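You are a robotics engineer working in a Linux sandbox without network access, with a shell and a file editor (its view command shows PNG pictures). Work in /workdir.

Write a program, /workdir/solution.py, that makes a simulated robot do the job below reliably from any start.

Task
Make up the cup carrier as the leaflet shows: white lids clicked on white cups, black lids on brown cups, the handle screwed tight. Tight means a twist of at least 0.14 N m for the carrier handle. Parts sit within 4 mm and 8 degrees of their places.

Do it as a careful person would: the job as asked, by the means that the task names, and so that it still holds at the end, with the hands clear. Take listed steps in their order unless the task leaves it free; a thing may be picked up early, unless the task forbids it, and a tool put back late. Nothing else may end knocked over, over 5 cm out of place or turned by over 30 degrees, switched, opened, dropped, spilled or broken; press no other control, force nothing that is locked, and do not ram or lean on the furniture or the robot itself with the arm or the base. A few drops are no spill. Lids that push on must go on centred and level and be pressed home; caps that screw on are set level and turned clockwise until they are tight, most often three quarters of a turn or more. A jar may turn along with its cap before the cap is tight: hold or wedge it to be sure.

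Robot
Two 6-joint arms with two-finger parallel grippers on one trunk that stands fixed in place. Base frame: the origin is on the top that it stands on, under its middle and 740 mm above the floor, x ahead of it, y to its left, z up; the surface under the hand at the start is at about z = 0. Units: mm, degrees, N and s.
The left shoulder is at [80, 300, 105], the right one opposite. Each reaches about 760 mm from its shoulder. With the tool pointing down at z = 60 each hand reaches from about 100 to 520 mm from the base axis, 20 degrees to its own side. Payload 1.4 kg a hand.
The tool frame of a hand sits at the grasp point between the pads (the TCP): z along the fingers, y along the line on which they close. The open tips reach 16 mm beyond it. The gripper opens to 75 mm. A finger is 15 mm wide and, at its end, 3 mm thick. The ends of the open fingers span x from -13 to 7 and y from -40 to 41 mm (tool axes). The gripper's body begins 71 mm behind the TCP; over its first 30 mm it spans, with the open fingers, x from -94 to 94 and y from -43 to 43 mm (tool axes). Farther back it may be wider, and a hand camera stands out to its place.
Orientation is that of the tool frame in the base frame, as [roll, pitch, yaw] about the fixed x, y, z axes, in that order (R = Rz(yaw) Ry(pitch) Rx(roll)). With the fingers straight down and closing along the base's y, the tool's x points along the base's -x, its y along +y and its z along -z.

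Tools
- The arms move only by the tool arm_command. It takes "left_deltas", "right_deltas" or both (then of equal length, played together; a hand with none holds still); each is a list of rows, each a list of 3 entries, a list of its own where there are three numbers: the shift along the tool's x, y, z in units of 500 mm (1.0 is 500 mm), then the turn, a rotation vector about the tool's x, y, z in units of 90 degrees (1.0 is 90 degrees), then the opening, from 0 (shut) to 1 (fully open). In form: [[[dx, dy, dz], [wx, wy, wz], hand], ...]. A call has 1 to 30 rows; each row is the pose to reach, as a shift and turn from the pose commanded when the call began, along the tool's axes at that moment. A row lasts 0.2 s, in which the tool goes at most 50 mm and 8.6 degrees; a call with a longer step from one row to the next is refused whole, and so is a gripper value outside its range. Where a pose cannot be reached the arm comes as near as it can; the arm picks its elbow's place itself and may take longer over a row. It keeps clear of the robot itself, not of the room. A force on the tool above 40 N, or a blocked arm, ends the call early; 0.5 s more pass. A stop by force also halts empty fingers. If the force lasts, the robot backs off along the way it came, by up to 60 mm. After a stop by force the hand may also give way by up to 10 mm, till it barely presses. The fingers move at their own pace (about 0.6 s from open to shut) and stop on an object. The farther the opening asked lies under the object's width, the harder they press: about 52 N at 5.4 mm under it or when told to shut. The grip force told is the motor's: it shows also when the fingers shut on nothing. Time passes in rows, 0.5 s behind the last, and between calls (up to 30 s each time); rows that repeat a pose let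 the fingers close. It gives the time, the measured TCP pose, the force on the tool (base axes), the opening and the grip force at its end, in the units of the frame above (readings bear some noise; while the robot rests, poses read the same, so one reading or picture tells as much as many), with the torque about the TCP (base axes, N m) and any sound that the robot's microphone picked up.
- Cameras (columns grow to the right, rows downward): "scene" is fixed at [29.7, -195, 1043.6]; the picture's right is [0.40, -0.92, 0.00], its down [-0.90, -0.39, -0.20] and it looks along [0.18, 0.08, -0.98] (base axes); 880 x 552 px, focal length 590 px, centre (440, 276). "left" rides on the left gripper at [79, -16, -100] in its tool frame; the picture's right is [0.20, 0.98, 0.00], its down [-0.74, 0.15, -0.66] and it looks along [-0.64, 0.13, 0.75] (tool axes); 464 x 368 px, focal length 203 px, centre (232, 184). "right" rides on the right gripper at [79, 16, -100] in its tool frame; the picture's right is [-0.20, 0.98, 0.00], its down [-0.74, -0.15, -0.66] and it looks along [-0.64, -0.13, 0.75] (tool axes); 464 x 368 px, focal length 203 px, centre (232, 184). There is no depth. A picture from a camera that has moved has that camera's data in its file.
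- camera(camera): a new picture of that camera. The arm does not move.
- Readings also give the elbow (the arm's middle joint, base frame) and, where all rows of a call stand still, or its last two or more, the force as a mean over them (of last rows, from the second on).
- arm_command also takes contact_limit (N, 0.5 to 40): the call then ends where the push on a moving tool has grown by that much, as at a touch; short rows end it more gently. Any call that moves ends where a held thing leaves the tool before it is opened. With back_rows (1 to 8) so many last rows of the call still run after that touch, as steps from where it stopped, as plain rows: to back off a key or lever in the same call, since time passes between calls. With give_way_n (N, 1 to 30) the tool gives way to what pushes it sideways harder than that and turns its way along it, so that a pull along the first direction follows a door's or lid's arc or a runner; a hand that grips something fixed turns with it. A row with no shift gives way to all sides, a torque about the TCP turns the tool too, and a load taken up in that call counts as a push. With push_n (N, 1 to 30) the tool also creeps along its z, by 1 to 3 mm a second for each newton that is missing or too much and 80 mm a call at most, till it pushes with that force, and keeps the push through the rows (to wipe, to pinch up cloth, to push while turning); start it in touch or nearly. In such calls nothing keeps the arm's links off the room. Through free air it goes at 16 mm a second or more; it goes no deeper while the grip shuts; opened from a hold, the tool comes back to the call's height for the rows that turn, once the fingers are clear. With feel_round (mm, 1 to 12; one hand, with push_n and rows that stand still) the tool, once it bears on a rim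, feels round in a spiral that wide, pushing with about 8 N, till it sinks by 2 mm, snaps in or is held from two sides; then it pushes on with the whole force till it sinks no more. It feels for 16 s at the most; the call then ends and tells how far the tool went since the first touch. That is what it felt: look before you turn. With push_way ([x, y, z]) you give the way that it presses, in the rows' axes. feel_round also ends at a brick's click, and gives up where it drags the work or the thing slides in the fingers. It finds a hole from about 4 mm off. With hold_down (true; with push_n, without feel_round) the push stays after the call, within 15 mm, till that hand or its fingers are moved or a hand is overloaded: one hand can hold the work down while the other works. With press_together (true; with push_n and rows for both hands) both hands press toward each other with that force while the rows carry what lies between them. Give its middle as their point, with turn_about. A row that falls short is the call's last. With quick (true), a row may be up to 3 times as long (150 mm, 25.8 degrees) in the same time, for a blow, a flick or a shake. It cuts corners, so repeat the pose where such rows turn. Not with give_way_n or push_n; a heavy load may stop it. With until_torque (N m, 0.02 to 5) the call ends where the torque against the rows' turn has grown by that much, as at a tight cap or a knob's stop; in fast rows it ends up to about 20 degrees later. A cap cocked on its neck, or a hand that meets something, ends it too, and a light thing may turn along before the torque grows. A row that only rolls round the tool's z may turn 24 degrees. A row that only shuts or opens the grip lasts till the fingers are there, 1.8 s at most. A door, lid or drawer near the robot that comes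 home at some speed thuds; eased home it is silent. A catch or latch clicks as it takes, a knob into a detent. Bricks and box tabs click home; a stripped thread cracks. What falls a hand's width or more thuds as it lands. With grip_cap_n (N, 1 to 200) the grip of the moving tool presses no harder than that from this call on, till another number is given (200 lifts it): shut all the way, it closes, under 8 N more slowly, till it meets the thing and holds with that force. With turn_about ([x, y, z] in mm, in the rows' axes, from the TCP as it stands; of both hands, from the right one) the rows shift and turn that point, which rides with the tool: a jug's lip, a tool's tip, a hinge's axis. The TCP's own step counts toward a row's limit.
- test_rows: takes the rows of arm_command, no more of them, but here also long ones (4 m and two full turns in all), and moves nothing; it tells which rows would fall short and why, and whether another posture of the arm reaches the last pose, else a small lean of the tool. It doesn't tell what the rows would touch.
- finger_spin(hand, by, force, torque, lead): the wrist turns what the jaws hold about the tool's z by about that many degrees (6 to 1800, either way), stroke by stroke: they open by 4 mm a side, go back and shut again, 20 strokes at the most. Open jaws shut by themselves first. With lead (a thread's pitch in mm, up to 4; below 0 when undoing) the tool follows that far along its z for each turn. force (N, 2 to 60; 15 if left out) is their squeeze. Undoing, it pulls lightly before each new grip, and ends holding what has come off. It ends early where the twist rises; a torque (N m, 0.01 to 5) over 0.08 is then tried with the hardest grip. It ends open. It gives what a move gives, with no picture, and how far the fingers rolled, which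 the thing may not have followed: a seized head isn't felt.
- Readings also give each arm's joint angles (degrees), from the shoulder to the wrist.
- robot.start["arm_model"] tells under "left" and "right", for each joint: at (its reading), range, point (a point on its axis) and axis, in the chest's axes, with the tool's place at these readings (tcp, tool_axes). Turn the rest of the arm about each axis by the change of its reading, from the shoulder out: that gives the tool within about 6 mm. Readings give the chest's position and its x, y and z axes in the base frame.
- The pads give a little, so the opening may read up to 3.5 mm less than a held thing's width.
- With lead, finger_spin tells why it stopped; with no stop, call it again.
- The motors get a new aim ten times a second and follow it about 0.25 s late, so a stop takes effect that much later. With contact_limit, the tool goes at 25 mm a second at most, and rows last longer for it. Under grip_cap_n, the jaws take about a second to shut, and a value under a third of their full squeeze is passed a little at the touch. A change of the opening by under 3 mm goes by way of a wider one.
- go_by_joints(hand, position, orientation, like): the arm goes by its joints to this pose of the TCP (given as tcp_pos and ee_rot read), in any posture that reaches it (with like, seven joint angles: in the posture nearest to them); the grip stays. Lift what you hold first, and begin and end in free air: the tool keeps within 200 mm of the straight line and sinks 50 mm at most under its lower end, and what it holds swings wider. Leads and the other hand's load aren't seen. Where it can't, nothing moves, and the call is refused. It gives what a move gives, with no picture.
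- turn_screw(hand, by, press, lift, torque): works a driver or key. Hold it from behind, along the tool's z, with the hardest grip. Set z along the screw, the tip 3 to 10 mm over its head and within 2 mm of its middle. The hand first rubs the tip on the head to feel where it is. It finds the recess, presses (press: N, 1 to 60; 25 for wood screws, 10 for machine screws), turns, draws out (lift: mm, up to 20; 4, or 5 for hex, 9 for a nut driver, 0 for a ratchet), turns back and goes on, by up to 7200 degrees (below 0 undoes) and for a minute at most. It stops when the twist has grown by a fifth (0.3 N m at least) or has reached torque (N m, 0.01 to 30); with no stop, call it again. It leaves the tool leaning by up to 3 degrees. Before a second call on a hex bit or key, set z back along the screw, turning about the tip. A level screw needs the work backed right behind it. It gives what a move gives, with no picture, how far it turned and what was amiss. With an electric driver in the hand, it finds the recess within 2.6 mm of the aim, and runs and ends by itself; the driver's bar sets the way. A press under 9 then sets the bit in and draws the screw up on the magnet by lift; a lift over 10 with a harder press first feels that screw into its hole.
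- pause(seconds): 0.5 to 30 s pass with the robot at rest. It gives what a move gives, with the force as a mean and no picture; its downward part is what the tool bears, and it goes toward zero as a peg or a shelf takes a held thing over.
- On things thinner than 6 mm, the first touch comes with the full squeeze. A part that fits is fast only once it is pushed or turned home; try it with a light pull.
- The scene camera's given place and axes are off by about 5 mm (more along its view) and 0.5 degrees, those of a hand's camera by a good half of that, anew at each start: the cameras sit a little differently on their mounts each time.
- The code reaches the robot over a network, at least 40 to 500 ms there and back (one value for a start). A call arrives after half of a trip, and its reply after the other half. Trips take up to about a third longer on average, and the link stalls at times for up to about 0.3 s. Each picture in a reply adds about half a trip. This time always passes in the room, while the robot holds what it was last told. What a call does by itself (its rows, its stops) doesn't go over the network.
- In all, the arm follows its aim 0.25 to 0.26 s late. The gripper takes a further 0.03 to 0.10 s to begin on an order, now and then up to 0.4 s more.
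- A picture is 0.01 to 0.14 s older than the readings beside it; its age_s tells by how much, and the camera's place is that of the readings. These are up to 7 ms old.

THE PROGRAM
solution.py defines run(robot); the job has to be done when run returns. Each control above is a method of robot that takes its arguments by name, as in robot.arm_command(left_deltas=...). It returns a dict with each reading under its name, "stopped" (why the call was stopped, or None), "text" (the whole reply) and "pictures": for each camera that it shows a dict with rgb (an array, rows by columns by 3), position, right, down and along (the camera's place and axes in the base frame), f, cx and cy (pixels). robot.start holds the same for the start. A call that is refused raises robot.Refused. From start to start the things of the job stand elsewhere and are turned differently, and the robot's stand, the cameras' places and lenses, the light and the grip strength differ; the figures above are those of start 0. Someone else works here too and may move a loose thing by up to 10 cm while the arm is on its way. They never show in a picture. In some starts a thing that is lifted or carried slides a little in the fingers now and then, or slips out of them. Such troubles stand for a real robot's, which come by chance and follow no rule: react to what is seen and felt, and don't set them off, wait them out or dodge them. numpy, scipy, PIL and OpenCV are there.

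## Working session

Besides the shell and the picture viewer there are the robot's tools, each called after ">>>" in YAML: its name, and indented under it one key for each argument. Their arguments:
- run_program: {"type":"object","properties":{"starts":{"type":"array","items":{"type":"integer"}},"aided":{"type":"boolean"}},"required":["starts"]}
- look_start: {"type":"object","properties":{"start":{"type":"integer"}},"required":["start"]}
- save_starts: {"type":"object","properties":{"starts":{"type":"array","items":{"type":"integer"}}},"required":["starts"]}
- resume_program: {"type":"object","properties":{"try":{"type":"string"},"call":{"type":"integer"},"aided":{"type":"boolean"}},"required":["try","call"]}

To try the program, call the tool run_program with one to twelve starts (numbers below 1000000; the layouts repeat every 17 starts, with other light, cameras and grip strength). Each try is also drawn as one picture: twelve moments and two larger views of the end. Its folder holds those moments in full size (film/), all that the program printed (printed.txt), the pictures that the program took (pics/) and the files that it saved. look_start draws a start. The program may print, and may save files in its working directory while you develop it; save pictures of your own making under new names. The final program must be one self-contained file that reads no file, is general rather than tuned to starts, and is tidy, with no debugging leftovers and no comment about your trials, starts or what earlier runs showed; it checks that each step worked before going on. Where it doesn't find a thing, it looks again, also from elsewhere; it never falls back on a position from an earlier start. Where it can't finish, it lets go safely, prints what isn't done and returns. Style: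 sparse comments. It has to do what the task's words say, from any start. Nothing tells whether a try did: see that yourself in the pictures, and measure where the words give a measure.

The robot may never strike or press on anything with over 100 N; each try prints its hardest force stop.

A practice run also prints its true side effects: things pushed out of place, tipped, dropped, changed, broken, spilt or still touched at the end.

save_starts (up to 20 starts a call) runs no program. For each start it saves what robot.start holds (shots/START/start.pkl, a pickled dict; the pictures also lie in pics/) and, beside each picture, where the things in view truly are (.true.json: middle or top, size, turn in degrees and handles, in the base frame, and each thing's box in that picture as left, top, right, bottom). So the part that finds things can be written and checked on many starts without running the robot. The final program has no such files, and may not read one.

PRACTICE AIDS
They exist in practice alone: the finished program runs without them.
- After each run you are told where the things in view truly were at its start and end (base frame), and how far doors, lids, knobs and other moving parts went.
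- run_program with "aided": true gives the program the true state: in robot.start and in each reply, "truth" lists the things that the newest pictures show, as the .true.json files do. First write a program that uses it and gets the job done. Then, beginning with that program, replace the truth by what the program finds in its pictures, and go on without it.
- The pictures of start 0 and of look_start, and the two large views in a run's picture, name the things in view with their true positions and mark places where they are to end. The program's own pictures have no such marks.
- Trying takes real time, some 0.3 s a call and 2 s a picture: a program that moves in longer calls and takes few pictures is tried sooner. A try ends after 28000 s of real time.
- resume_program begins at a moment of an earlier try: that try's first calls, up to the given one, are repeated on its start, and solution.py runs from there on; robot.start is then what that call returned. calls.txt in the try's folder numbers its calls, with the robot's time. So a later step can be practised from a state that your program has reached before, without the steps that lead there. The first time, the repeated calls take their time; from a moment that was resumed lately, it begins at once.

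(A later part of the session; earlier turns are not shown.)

View /workdir/tmp/m0.png

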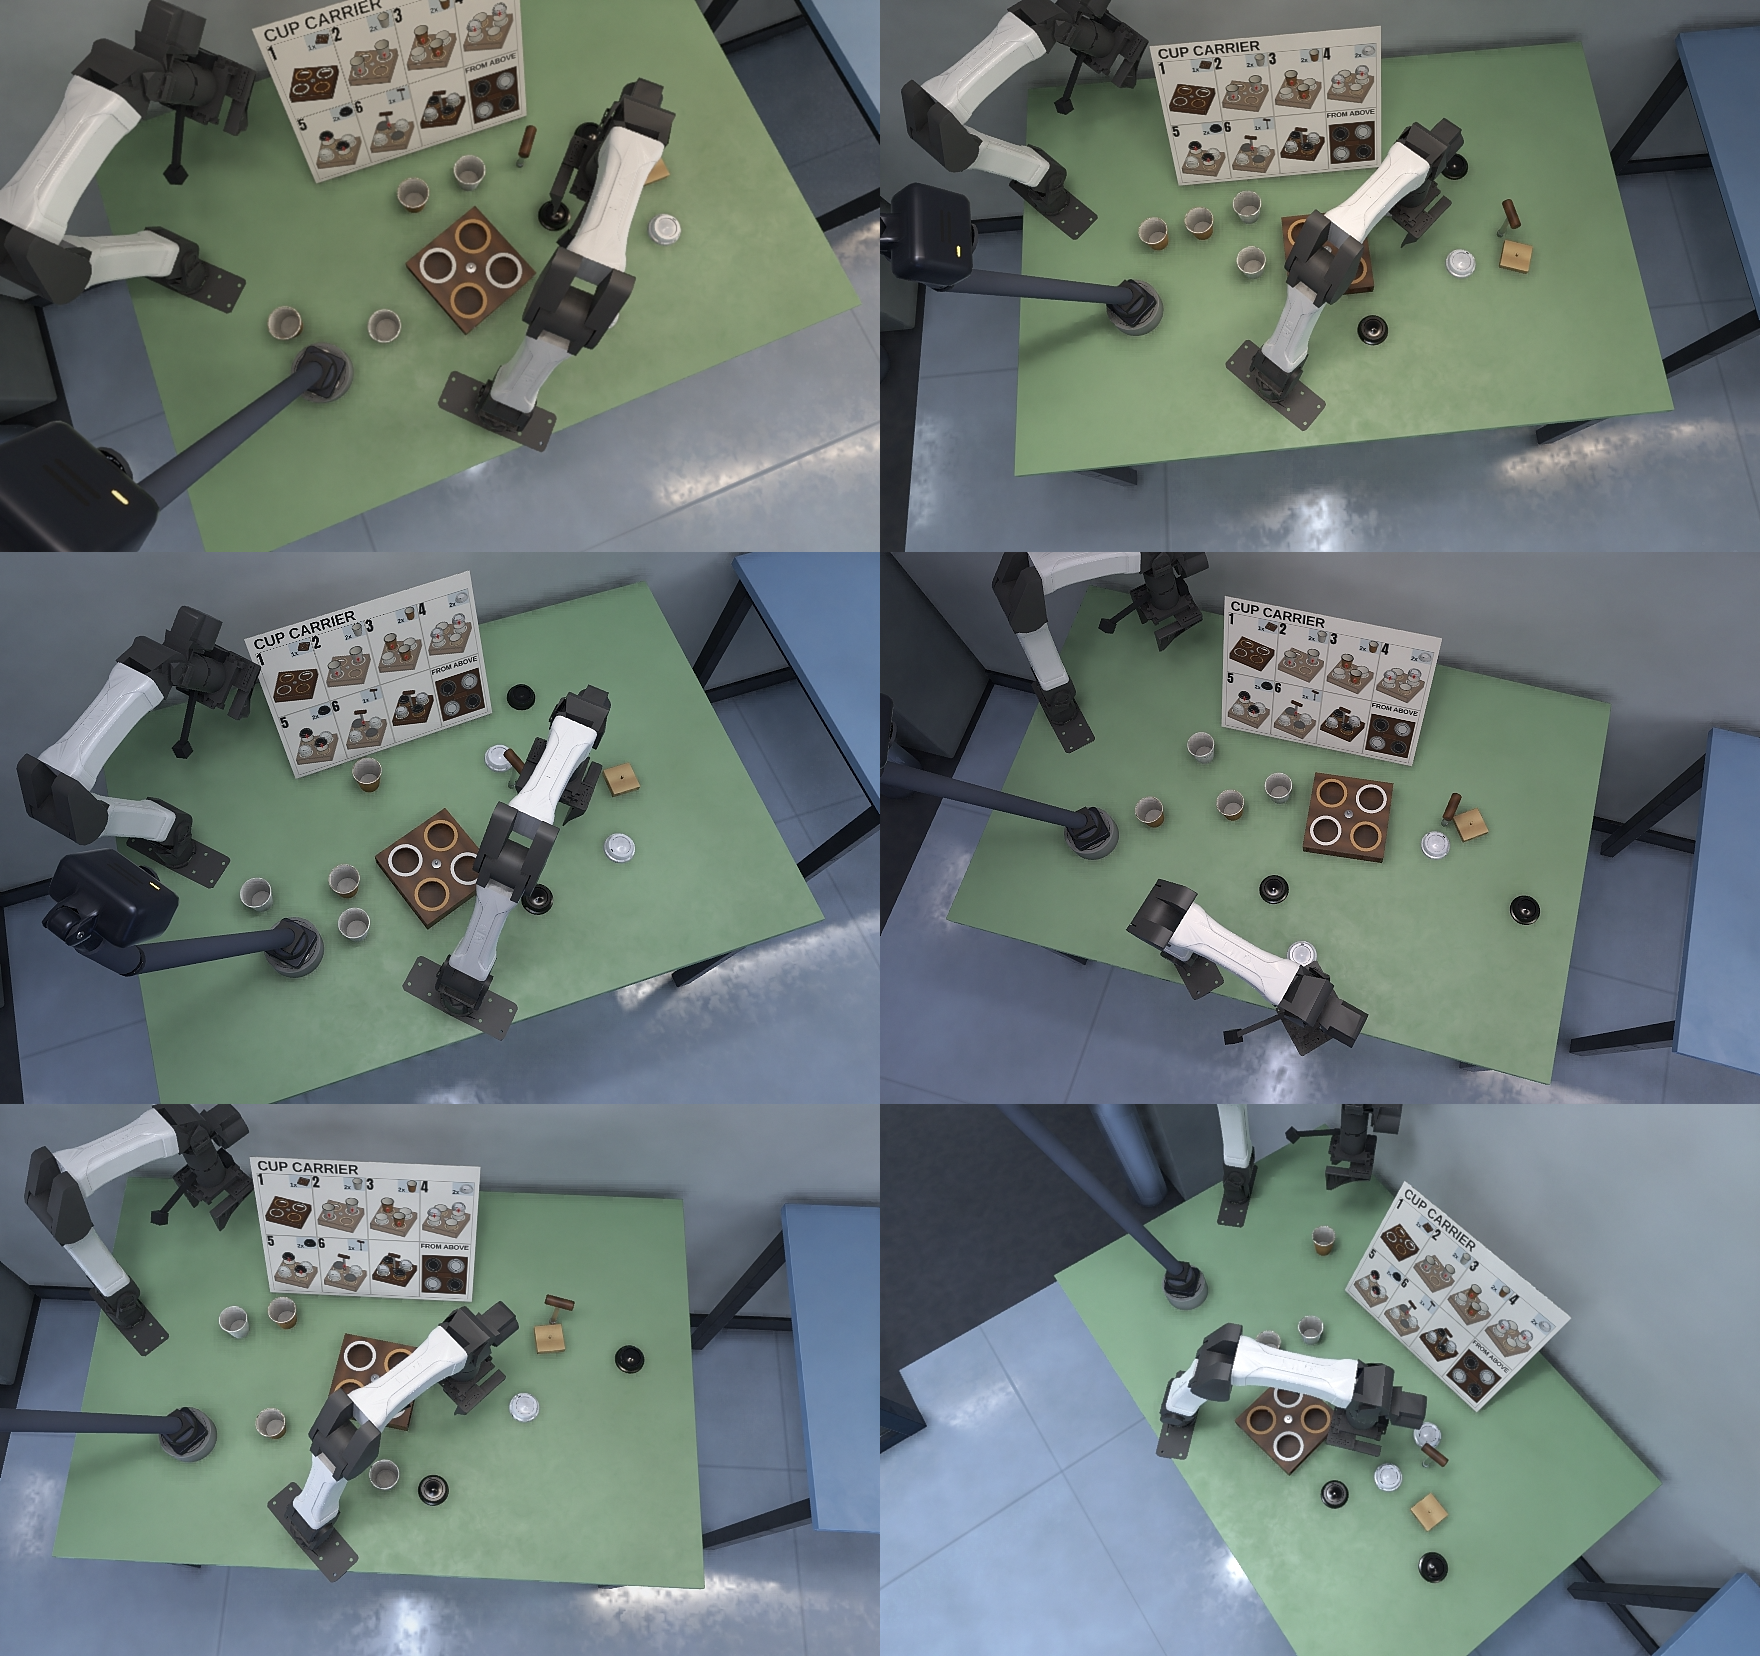

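View /workdir/tmp/m1.png

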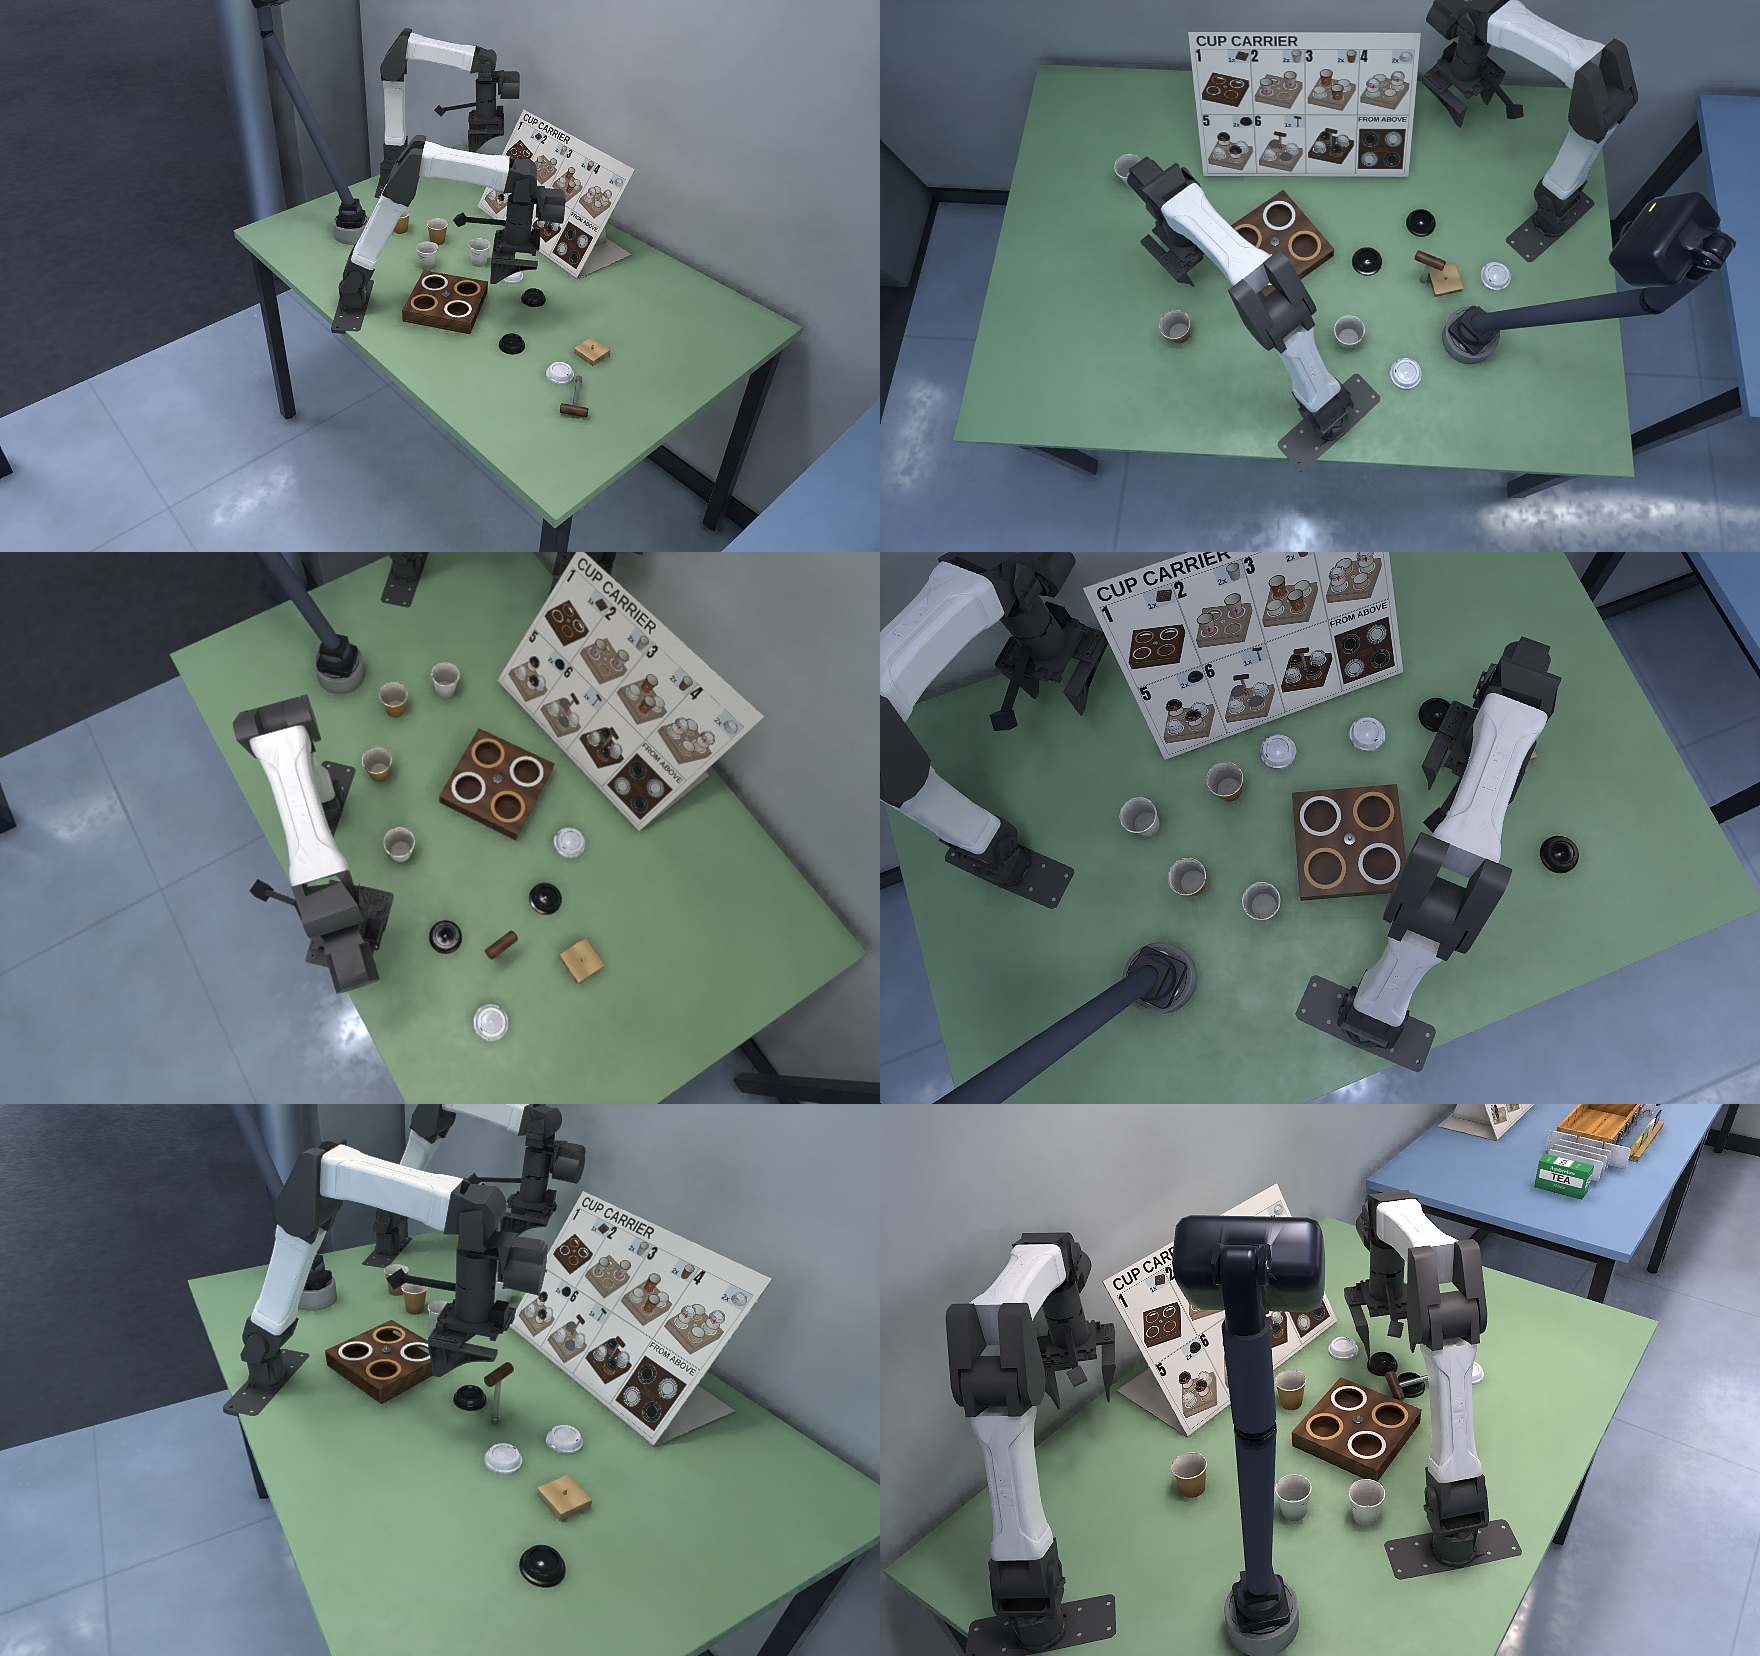

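View /workdir/tmp/m2.png

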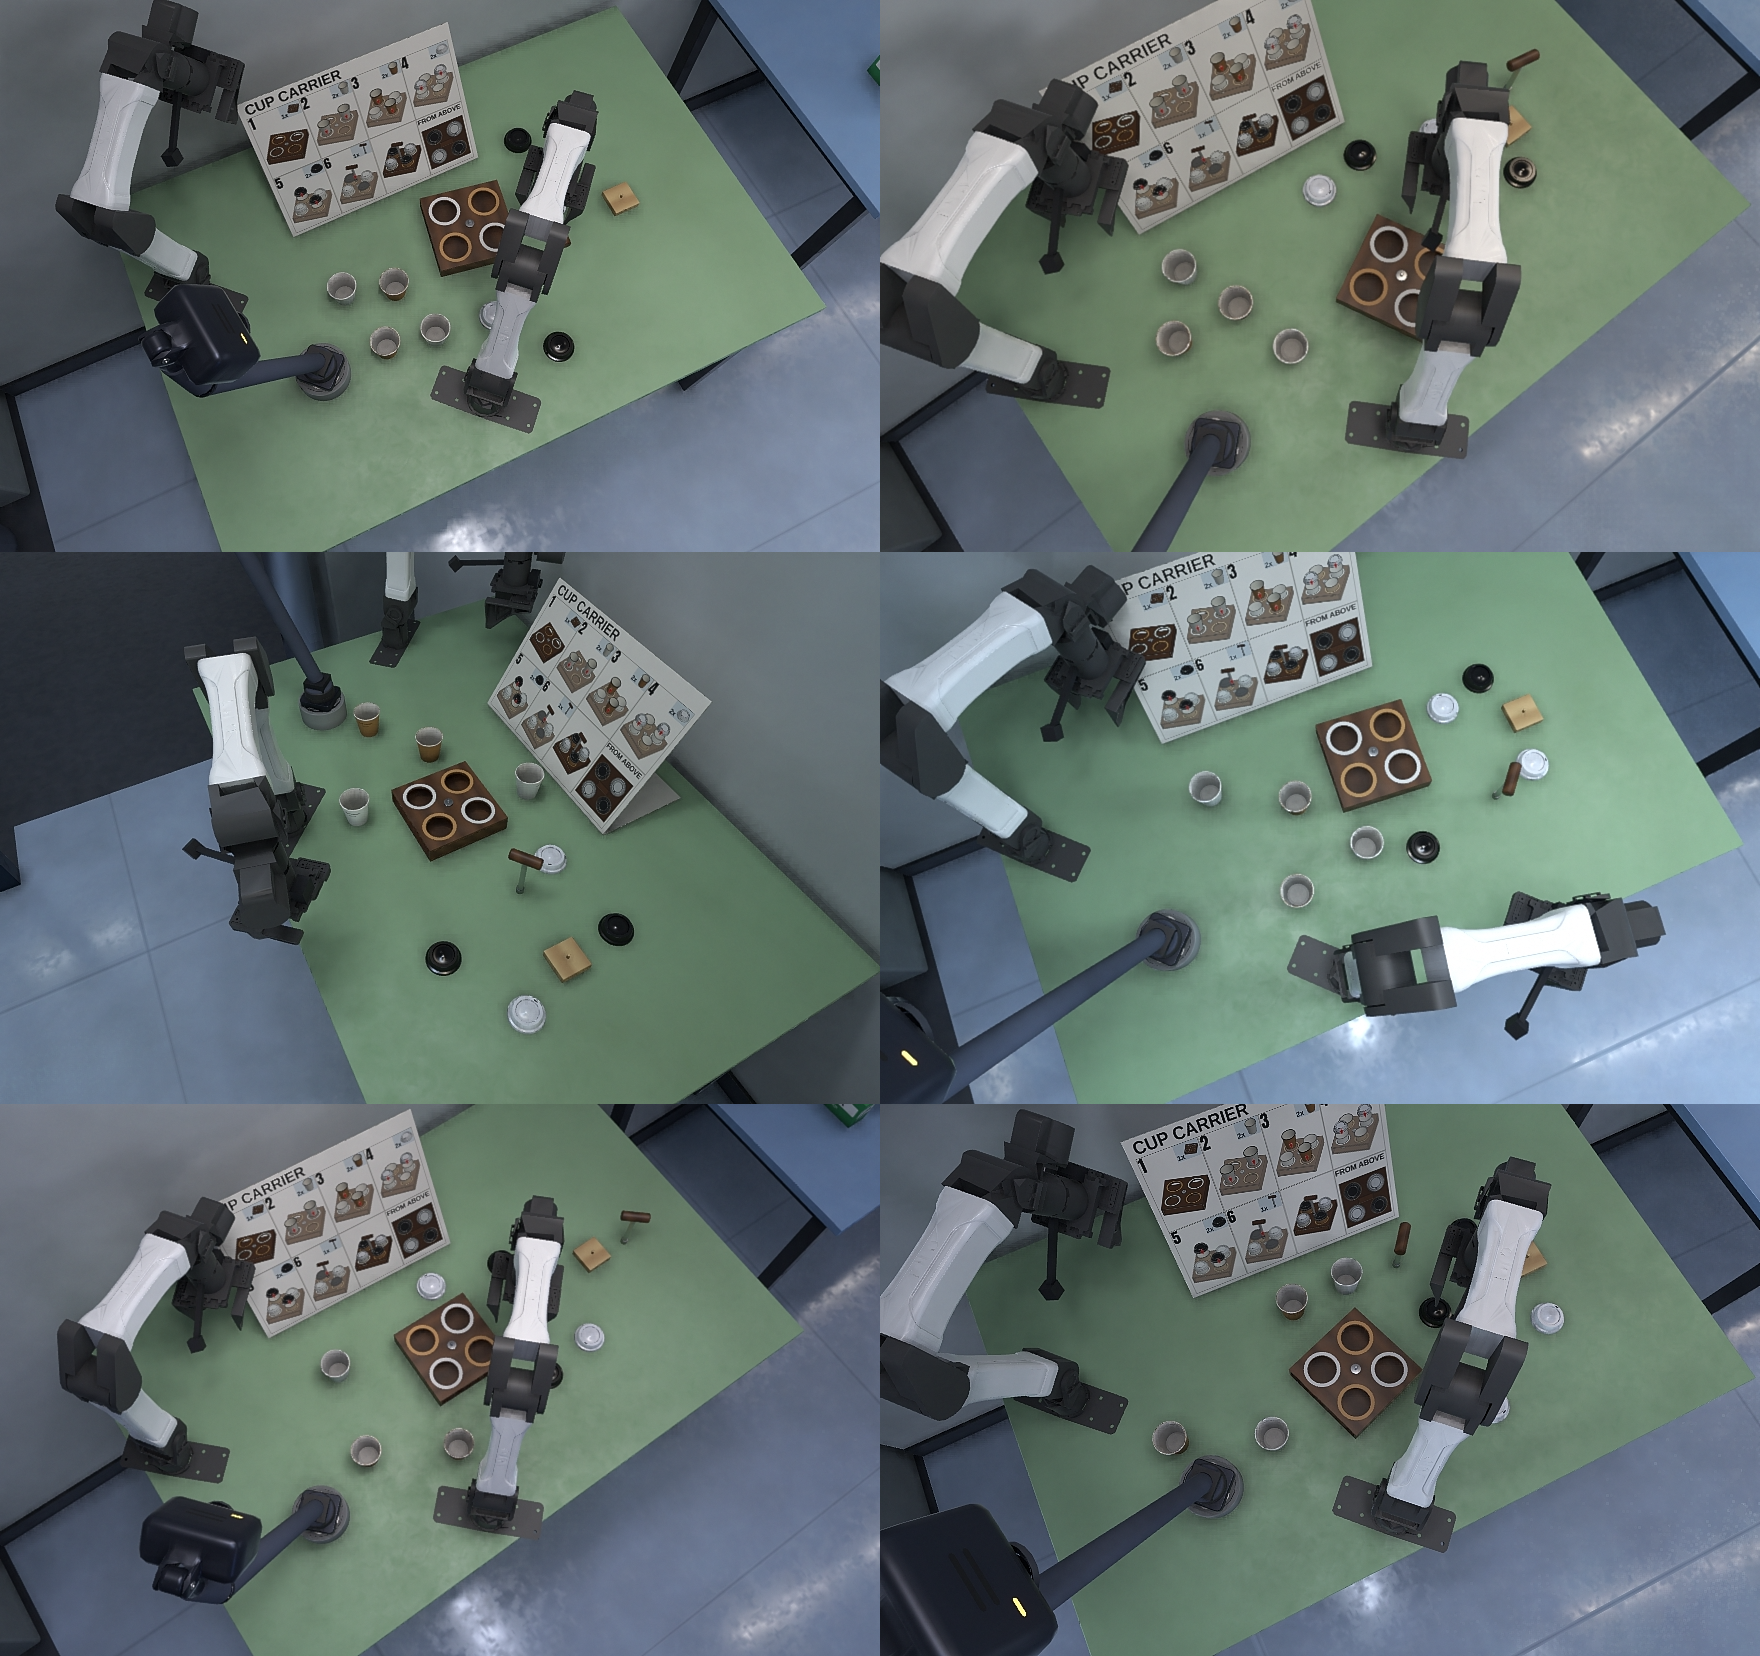

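```bash
cd /workdir; python3 -c "
import json,pickle
for s in range(10,20):
    d=pickle.load(open(f'shots/{s}/start.pkl','rb'))
    print('---',s,d['left_tcp_pos'],d['right_tcp_pos'],d['pictures']['scene']['position'],d['pictures']['scene']['f'])
    seen=set(); o=[]
    for c in ['scene','left','right']:
      for t in json.load(open(f'shots/{s}/pics/000_{c}.true.json'))['things']:
        k=(t['name'],tuple(t['centre']))
        if k in seen: continue
        seen.add(k)
        n=t['name'].split()[-1]
        o.append(f\"{n}{[int(x) for x in t['centre']]}\"+(f\" y{int(t['yaw'])}\" if n not in('cup','lid') else '')+(f\" TILT{t['tilt']}\" if t['tilt'] else ''))
    print('  ',' '.join(o))
"
```

```text
--- 10 [386.7, 220.8, 122.5] [396.9, -295.6, 124.1] [  614.3 -1032.    648.7] 583.6
   carrier[252, -192, 24] y152 cup[312, -39, 29] cup[231, 27, 29] cup[403, 132, 29] cup[163, 95, 29] lid[603, -301, 9] lid[608, -550, 9] lid[518, -375, 9] lid[429, -243, 9] handle[484, -288, 55] y65 block[619, -428, 13] y-45 leaflet[658, -55, 133] y-44
--- 11 [387.1, 220.7, 126.4] [396.7, -295.8, 124.2] [-567.1   35.1  956.9] 758.3
   carrier[323, -219, 24] y-44 cup[148, -188, 29] cup[428, -123, 29] cup[183, -80, 29] cup[266, 72, 29] lid[551, -251, 9] lid[420, -345, 9] lid[428, -464, 9] lid[489, -313, 9] handle[412, -356, 22] y9 TILT90 leaflet[586, -36, 133] y-52
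--- 12 [307.2, 297.7, 293.0] [396.7, -296.2, 128.8] [-260.8 -325.8 1396.5] 758.3
   carrier[376, -158, 24] y-145 cup[142, -171, 29] cup[202, -65, 29] cup[160, 25, 29] cup[87, -92, 29] lid[490, -299, 9] lid[203, -399, 9] lid[220, -264, 9] lid[612, -186, 9] handle[386, -335, 55] y-143 block[548, -428, 13] y-45 leaflet[458, 94, 133] y-44
--- 13 [298.0, 243.3, 129.3] [397.0, -295.6, 124.5] [  54.3 -153.4 1065.1] 635.6
   carrier[308, -259, 24] y-18 cup[164, -94, 29] cup[222, 5, 29] cup[270, 107, 29] cup[151, 94, 29] lid[452, -102, 9] lid[529, -165, 9] lid[588, -296, 9] lid[534, -455, 9] handle[695, -419, 55] y-55 leaflet[533, 94, 133] y-52 block[619, -428, 13] y-45
--- 14 [304.3, 295.7, 130.4] [161.0, -541.0, 124.6] [ 547.9 -886.2  914.6] 600.9
   carrier[346, -191, 24] y-45 cup[479, -90, 29] cup[263, -51, 29] cup[181, -250, 29] cup[114, -18, 29] lid[555, -239, 9] lid[426, -482, 9] lid[576, -533, 9] lid[689, -346, 9] handle[517, -319, 55] y-8 leaflet[556, 60, 133] y-44
--- 15 [297.7, 243.5, 126.3] [160.7, -541.1, 124.3] [  41.5 -259.  1079.2] 615.2
   carrier[435, -201, 24] y-140 cup[274, -249, 29] cup[303, -106, 29] cup[261, 45, 29] cup[154, -171, 29] lid[576, -288, 9] lid[314, -344, 9] lid[533, -476, 9] lid[659, -330, 9] handle[452, -433, 55] y3 leaflet[532, 82, 133] y-46
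--- 16 [297.2, 243.6, 129.8] [397.0, -296.0, 124.3] [-158.1 -243.  1412.4] 758.3
   carrier[361, -179, 24] y134 cup[282, -321, 29] cup[124, -60, 29] cup[279, 32, 29] cup[167, -225, 29] lid[493, -115, 9] lid[347, -374, 9] lid[438, -445, 9] lid[570, -248, 9] handle[665, -491, 55] y-87 block[619, -428, 13] y-45 leaflet[533, 85, 133] y-50
--- 17 [306.0, 295.5, 178.4] [396.8, -295.4, 124.4] [ -26.8 -213.4 1021.3] 590.4
   carrier[268, -162, 24] y64 cup[112, -67, 29] cup[50, 89, 29] cup[428, -91, 29] cup[348, -16, 29] lid[484, -459, 9] lid[428, -264, 9] lid[292, -407, 9] lid[602, -269, 9] handle[497, -168, 55] y6 block[583, -392, 13] y-45 leaflet[522, 77, 133] y-47
--- 18 [305.8, 295.8, 178.0] [397.3, -295.9, 124.3] [ -95.1 -214.4 1078.9] 758.3
   carrier[320, -214, 24] y-44 cup[208, -118, 29] cup[132, 70, 29] cup[292, -34, 29] cup[206, 16, 29] lid[491, -235, 9] lid[260, -377, 9] lid[477, -427, 9] lid[643, -290, 9] handle[579, -452, 55] y54 block[556, -504, 13] y-66 leaflet[464, 41, 133] y-45
--- 19 [305.2, 296.3, 177.8] [398.2, -295.7, 124.2] [-133.3 -408.1 1360.5] 758.3
   carrier[251, -155, 24] y-116 cup[81, -80, 29] cup[353, 46, 29] cup[50, 104, 29] cup[144, -23, 29] lid[519, -158, 9] lid[287, -347, 9] lid[450, -444, 9] lid[669, -137, 9] handle[477, -205, 55] y-116 block[583, -392, 13] y-45 leaflet[513, 111, 133] y-42
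```

```bash
cd /workdir; python3 -c "
from PIL import Image
a=Image.open('shots/9/pics/000_scene.png').crop((190,0,540,220)).resize((1400,880),Image.LANCZOS); a.save('tmp/a.png')
"
cat > solution.py <<'E'
import numpy as np, time, pickle
def run(robot):
    print([x for x in dir(robot) if not x.startswith('_')])
    t=time.time()
    r=robot.arm_command(right_deltas=[[[0,0,-0.04*(i+1)],[0,0,0],1] for i in range(5)])
    print(time.time()-t); print(r['text']); print(r.keys(), type(r['pictures']), list(r['pictures'].keys()))
    t=time.time()
    r=robot.camera(camera='right')
    print(time.time()-t); print(r['text']); print(r.keys(), list(r['pictures'].keys()))
    print(r.get('truth'))
    t=time.time()
    r=robot.pause(seconds=1)
    print(time.time()-t); print(r['text']); print(r.keys())
    r=robot.test_rows(right_deltas=[[[-0.2*(i+1),0,0],[0,0,0],1] for i in range(5)])
    print(r)
    t=time.time()
    r=robot.go_by_joints(hand='right',position=[300,-160,150],orientation=[180,0,180])
    print(time.time()-t); print(r['text']); print(r.keys())
    r=robot.camera(camera='right')
    r=robot.arm_command(right_deltas=[[[0,0,0],[0,0,0],0] for i in range(1)])
    print(r['text'])
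    r=robot.camera(camera='right')
    r=robot.camera(camera='scene')
    r=robot.finger_spin(hand='right',by=90,lead=1,torque=0.2)
    print(r['text'])
E
```

```text
(no output)
```

View /workdir/tmp/a.png

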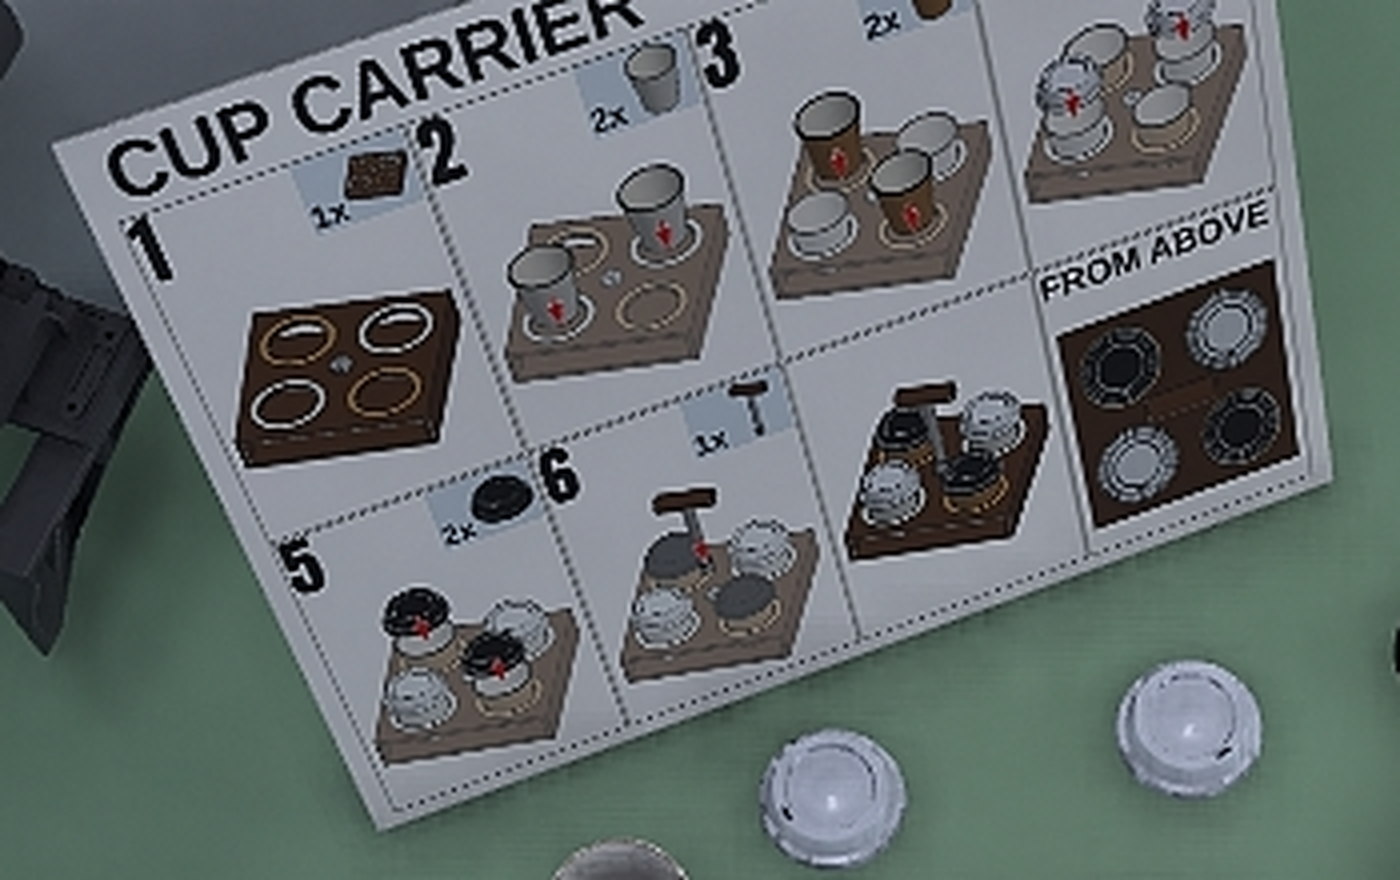

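>>> run_program:
  starts: [0]
  aided: true

```text
start 0: the program ran to its end; ended at 10 s after 10 calls; force stops 0; side effects: none; picture: runs/002_start0/film.png
truly, at the start (base frame, mm): cup carrier middle [268.0, -162.0, 24.0], turned 64.0 degrees; tasting cup middle [112.0, -67.0, 29.0], turned -27.0 degrees; tasting cup middle [50.0, 89.0, 29.0], turned 94.0 degrees; tasting cup middle [428.0, -91.0, 29.0], turned 165.0 degrees; tasting cup middle [348.0, -16.0, 29.0], turned -47.0 degrees; sip lid middle [484.0, -459.0, 9.0], turned 70.0 degrees; sip lid middle [428.0, -264.0, 9.0], turned -9.0 degrees; sip lid middle [292.0, -407.0, 9.0], turned -21.0 degrees; sip lid middle [602.0, -269.0, 9.0], turned 57.0 degrees; carrier handle middle [497.0, -168.0, 55.0], turned 6.0 degrees; peg block middle [583.0, -392.0, 13.0], turned -45.0 degrees; leaflet middle [522.0, 77.0, 133.0], turned -47.0 degrees
truly, at the end (base frame, mm): cup carrier middle [268.0, -162.0, 24.0], turned 64.0 degrees; tasting cup middle [112.0, -67.0, 29.0], turned -27.0 degrees; tasting cup middle [50.0, 89.0, 29.0], turned 94.0 degrees; tasting cup middle [428.0, -91.0, 29.0], turned 165.0 degrees; tasting cup middle [348.0, -16.0, 29.0], turned -47.0 degrees; sip lid middle [484.0, -459.0, 9.0], turned 70.0 degrees; sip lid middle [428.0, -264.0, 9.0], turned -9.0 degrees; sip lid middle [292.0, -407.0, 9.0], turned -21.0 degrees; sip lid middle [602.0, -269.0, 9.0], turned 57.0 degrees; leaflet middle [522.0, 77.0, 133.0], turned -47.0 degrees; peg block middle [583.0, -392.0, 13.0], turned -45.0 degrees
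left_torque: [-0.03, 0.0, -0.01]
left_opening: 75.4
left_grasp_force: 0.1
left_joint angles: [0.7, -21.3, 0.0, 111.5, 61.1, 89.7, 0.6]
left_elbow: [-14.5, 300.2, 351.4]
right_tcp_pos: [302.5, -160.1, 148.9]
right_ee_rot: [179.8, -0.7, -179.9]
right_force: [1.0, 1.2, 0.8]
right_torque: [-0.02, 0.06, -0.01]
right_opening: 74.9
right_grasp_force: 0.0
right_joint angles: [25.8, 10.9, 0.0, 87.3, 82.4, 89.6, 25.8]
right_elbow: [121.3, -269.4, 364.6]
chest position: [-0.1, 0.1, 104.9]
chest axes: [[1.0, 0.0, 0.0], [0.0, 1.0, 0.0], [0.0, 0.0, 1.0]]
dict_keys(['stopped', 'text', 't', 'left_tcp_pos', 'left_ee_rot', 'left_force', 'left_torque', 'left_opening', 'left_grasp_force', 'left_joint angles', 'left_elbow', 'right_tcp_pos', 'right_ee_rot', 'right_force', 'right_torque', 'right_opening', 'right_grasp_force', 'right_joint angles', 'right_elbow', 'chest position', 'chest axes', 'truth', 'pictures'])
t: 7.0
left_tcp_pos: [306.1, 295.6, 178.4]
left_ee_rot: [-179.3, 28.7, 180.0]
left_force: [-0.9, -0.3, 0.3]
left_mean force: [-0.23, -0.13, 0.08]
left_torque: [0.0, 0.02, -0.01]
left_opening: 75.4
left_grasp_force: 0.0
left_joint angles: [0.7, -21.3, 0.0, 111.5, 61.1, 89.7, 0.7]
left_elbow: [-14.5, 300.2, 351.4]
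right_tcp_pos: [301.0, -160.2, 148.7]
right_ee_rot: [-179.9, -0.7, -179.9]
right_force: [1.4, 0.1, 0.4]
right_mean force: [1.02, 0.29, 0.64]
right_torque: [0.0, 0.03, -0.03]
right_opening: 0.0
right_grasp_force: 39.9
right_joint angles: [26.0, 10.7, 0.0, 87.6, 82.4, 89.8, 26.0]
right_elbow: [123.9, -270.7, 362.0]
right joints allow a turn about the tool's z of: [90.0, -150.0]
chest position: [-0.1, 0.1, 104.9]
chest axes: [[1.0, 0.0, 0.0], [0.0, 1.0, 0.0], [0.0, 0.0, 1.0]]
t: 10.1
left_tcp_pos: [306.1, 295.6, 178.4]
left_ee_rot: [-179.3, 28.7, 180.0]
left_force: [0.5, 0.6, 0.2]
left_mean force: [-0.03, -0.23, 0.13]
left_torque: [0.01, 0.0, 0.0]
left_opening: 75.4
left_grasp_force: 0.0
left_joint angles: [0.7, -21.3, 0.0, 111.5, 61.1, 89.7, 0.7]
left_elbow: [-14.5, 300.2, 351.4]
right_tcp_pos: [300.9, -160.3, 148.7]
right_ee_rot: [-179.9, -0.7, -179.9]
right_force: [0.5, -0.1, 0.4]
right_mean force: [1.06, 0.54, 0.42]
right_torque: [0.02, 0.02, 0.03]
right_opening: 0.0
right_grasp_force: 40.4
right_joint angles: [26.0, 10.7, 0.0, 87.6, 82.4, 89.8, 26.0]
right_elbow: [123.9, -270.7, 362.0]
chest position: [-0.1, 0.1, 104.9]
chest axes: [[1.0, 0.0, 0.0], [0.0, 1.0, 0.0], [0.0, 0.0, 1.0]]
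fingers rolled: 0.0
strokes: 0
stopped: the jaws are shut, and hold nothing
```

```bash
cd /workdir; ls -R runs/002_start0 | head -60; cat runs/002_start0/calls.txt; grep -v '^left_\|^chest' runs/002_start0/printed.txt | cut -c1-900 | head -70
```

```text
runs/002_start0:
calls.txt
film
film.png
pics
printed.txt
solution.py

runs/002_start0/film:
00_0s.png
01_0s.png
02_5s.png
03_5s.png
04_5s.png
05_5s.png
06_8s.png
07_8s.png
08_8s.png
09_8s.png
10_10s.png
11_10s.png

runs/002_start0/pics:
000_left.json
000_left.png
000_right.json
000_right.png
000_scene.json
000_scene.png
002_right.json
002_right.png
006_right.json
006_right.png
009_right.json
009_right.png
010_scene.json
010_scene.png
1 1.1 s arm_command
2 1.4 s camera
3 3.3 s pause
4 3.5 s test_rows
5 4.8 s go_by_joints
6 5.3 s camera
7 7.0 s arm_command
8 7.3 s camera
9 7.7 s camera
10 10.1 s finger_spin
['Refused', 'start']
0.5354783535003662
t: 1.1
right_tcp_pos: [396.2, -294.6, 150.6]
right_ee_rot: [179.7, -0.5, -179.9]
right_force: [-1.1, 0.1, -0.5]
right_torque: [-0.04, -0.02, -0.03]
right_opening: 74.9
right_grasp_force: 0.0
right_joint angles: [0.7, 25.8, 0.0, 67.1, 87.6, 89.7, 0.6]
right_elbow: [194.2, -297.4, 344.8]
right hand out of reach, approached as far as the arm can: row 2 (row 2: joint 4 at its end (1 is at the shoulder); short by 16.0 mm and 0.0 degrees)
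right joints allow a turn about the tool's z of: [120.0, -120.0]
dict_keys(['stopped', 'text', 't', 'left_tcp_pos', 'left_ee_rot', 'left_force', 'left_torque', 'left_opening', 'left_grasp_force', 'left_joint angles', 'left_elbow', 'right_tcp_pos', 'right_ee_rot', 'right_force', 'right_torque', 'right_opening', 'right_grasp_force', 'right_joint angles', 'right_elbow', 'right hand out of reach, approached as far as the arm can', "right joints allow a turn about the tool's z of", 'chest position', 'chest axes', 'truth', 'pictures']) <class 'dict'> []
0.5338928699493408
taken
dict_keys(['stopped', 'text', 'taken', 'truth', 'pictures']) ['right']
[{'name': 'cup carrier', 'centre': [268.0, -162.0, 24.0], 'size': [164.0, 164.0, 48.0], 'yaw': 64.0, 'tilt': 0, 'foot_top_z': [0.0, 48.0]}, {'name': 'tasting cup', 'centre': [112.0, -67.0, 29.0], 'size': [54.0, 54.0, 57.0], 'yaw': -27.0, 'tilt': 0, 'foot_top_z': [0.0, 57.0]}, {'name': 'tasting cup', 'centre': [50.0, 89.0, 29.0], 'size': [54.0, 54.0, 57.0], 'yaw': 94.0, 'tilt': 0, 'foot_top_z': [0.0, 57.0]}, {'name': 'tasting cup', 'centre': [428.0, -91.0, 29.0], 'size': [54.0, 54.0, 57.0], 'yaw': 165.0, 'tilt': 0, 'foot_top_z': [0.0, 57.0]}, {'name': 'tasting cup', 'centre': [348.0, -16.0, 29.0], 'size': [54.0, 54.0, 57.0], 'yaw': -47.0, 'tilt': 0, 'foot_top_z': [0.0, 57.0]}, {'name': 'sip lid', 'centre': [484.0, -459.0, 9.0], 'size': [61.0, 61.0, 17.0], 'yaw': 70.0, 'tilt': 0, 'foot_top_z': [0.0, 17.0]}, {'name': 'sip lid', 'centre': [428.0, -264.0, 9.0], 'size': [61.0, 61.0, 17.0], 'ya
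0.815277099609375
t: 3.3
right_tcp_pos: [396.3, -294.6, 150.6]
right_ee_rot: [179.7, -0.5, -179.9]
right_force: [-2.2, -0.5, -0.6]
right_mean force: [-1.51, -0.15, -0.97]
right_torque: [-0.02, 0.0, -0.02]
right_opening: 74.9
right_grasp_force: 0.1
right_joint angles: [0.7, 25.8, 0.0, 67.1, 87.6, 89.7, 0.6]
right_elbow: [194.2, -297.4, 344.8]
dict_keys(['stopped', 'text', 't', 'left_tcp_pos', 'left_ee_rot', 'left_force', 'left_mean force', 'left_torque', 'left_opening', 'left_grasp_force', 'left_joint angles', 'left_elbow', 'right_tcp_pos', 'right_ee_rot', 'right_force', 'right_mean force', 'right_torque', 'right_opening', 'right_grasp_force', 'right_joint angles', 'right_elbow', 'chest position', 'chest axes', 'truth', 'pictures'])
{'stopped': None, 'text': 'right hand would fall short: row 1, 2, 3, 4, 5 (row 1: joint 4 at its end (1 is at the shoulder); short by 96.0 mm and 0.0 degrees; no clear posture reaches the last pose from here)', 'right hand would fall short': 'row 1, 2, 3, 4, 5 (row 1: joint 4 at its end (1 is at the shoulder); short by 96.0 mm and 0.0 degrees; no clear posture reaches the last pose from here)', 'truth': [{'name': 'cup carrier', 'centre': [268.0, -162.0, 24.0], 'size': [164.0, 164.0, 48.0], 'yaw': 64.0, 'tilt': 0, 'foot_top_z': [0.0, 48.0]}, {'name': 'tasting cup', 'centre': [112.0, -67.0, 29.0], 'size': [54.0, 54.0, 57.0], 'yaw': -27.0, 'tilt': 0, 'foot_top_z': [0.0, 57.0]}, {'name': 'tasting cup', 'centre': [50.0, 89.0, 29.0], 'size': [54.0, 54.0, 57.0], 'yaw': 94.0, 'tilt': 0, 'foot_top_z': [0.0, 57.0]}, {'name': 'tasting cup', 'centre': [428.0, -91.0, 29.0], 'size': [54.0, 54.0, 57.0]
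0.5400586128234863
t: 4.8
right_tcp_pos: [302.5, -160.1, 148.9]
right_ee_rot: [179.8, -0.7, -179.9]
right_force: [1.0, 1.2, 0.8]
right_torque: [-0.02, 0.06, -0.01]
right_opening: 74.9
right_grasp_force: 0.0
right_joint angles: [25.8, 10.9, 0.0, 87.3, 82.4, 89.6, 25.8]
right_elbow: [121.3, -269.4, 364.6]
dict_keys(['stopped', 'text', 't', 'left_tcp_pos', 'left_ee_rot', 'left_force', 'left_torque', 'left_opening', 'left_grasp_force', 'left_joint angles', 'left_elbow', 'right_tcp_pos', 'right_ee_rot', 'right_force', 'right_torque', 'right_opening', 'right_grasp_force', 'right_joint angles', 'right_elbow', 'chest position', 'chest axes', 'truth', 'pictures'])
t: 7.0
right_tcp_pos: [301.0, -160.2, 148.7]
right_ee_rot: [-179.9, -0.7, -179.9]
right_force: [1.4, 0.1, 0.4]
right_mean force: [1.02, 0.29, 0.64]
right_torque: [0.0, 0.03, -0.03]
right_opening: 0.0
right_grasp_force: 39.9
right_joint angles: [26.0, 10.7, 0.0, 87.6, 82.4, 89.8, 26.0]
right_elbow: [123.9, -270.7, 362.0]
right joints allow a turn about the tool's z of: [90.0, -150.0]
t: 10.1
right_tcp_pos: [300.9, -160.3, 148.7]
right_ee_rot: [-179.9, -0.7, -179.9]
right_force: [0.5, -0.1, 0.4]
right_mean force: [1.06, 0.54, 0.42]
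right_torque: [0.02, 0.02, 0.03]
right_opening: 0.0
right_grasp_force: 40.4
right_joint angles: [26.0, 10.7, 0.0, 87.6, 82.4, 89.8, 26.0]
right_elbow: [123.9, -270.7, 362.0]
fingers rolled: 0.0
strokes: 0
stopped: the jaws are shut, and hold nothing
```

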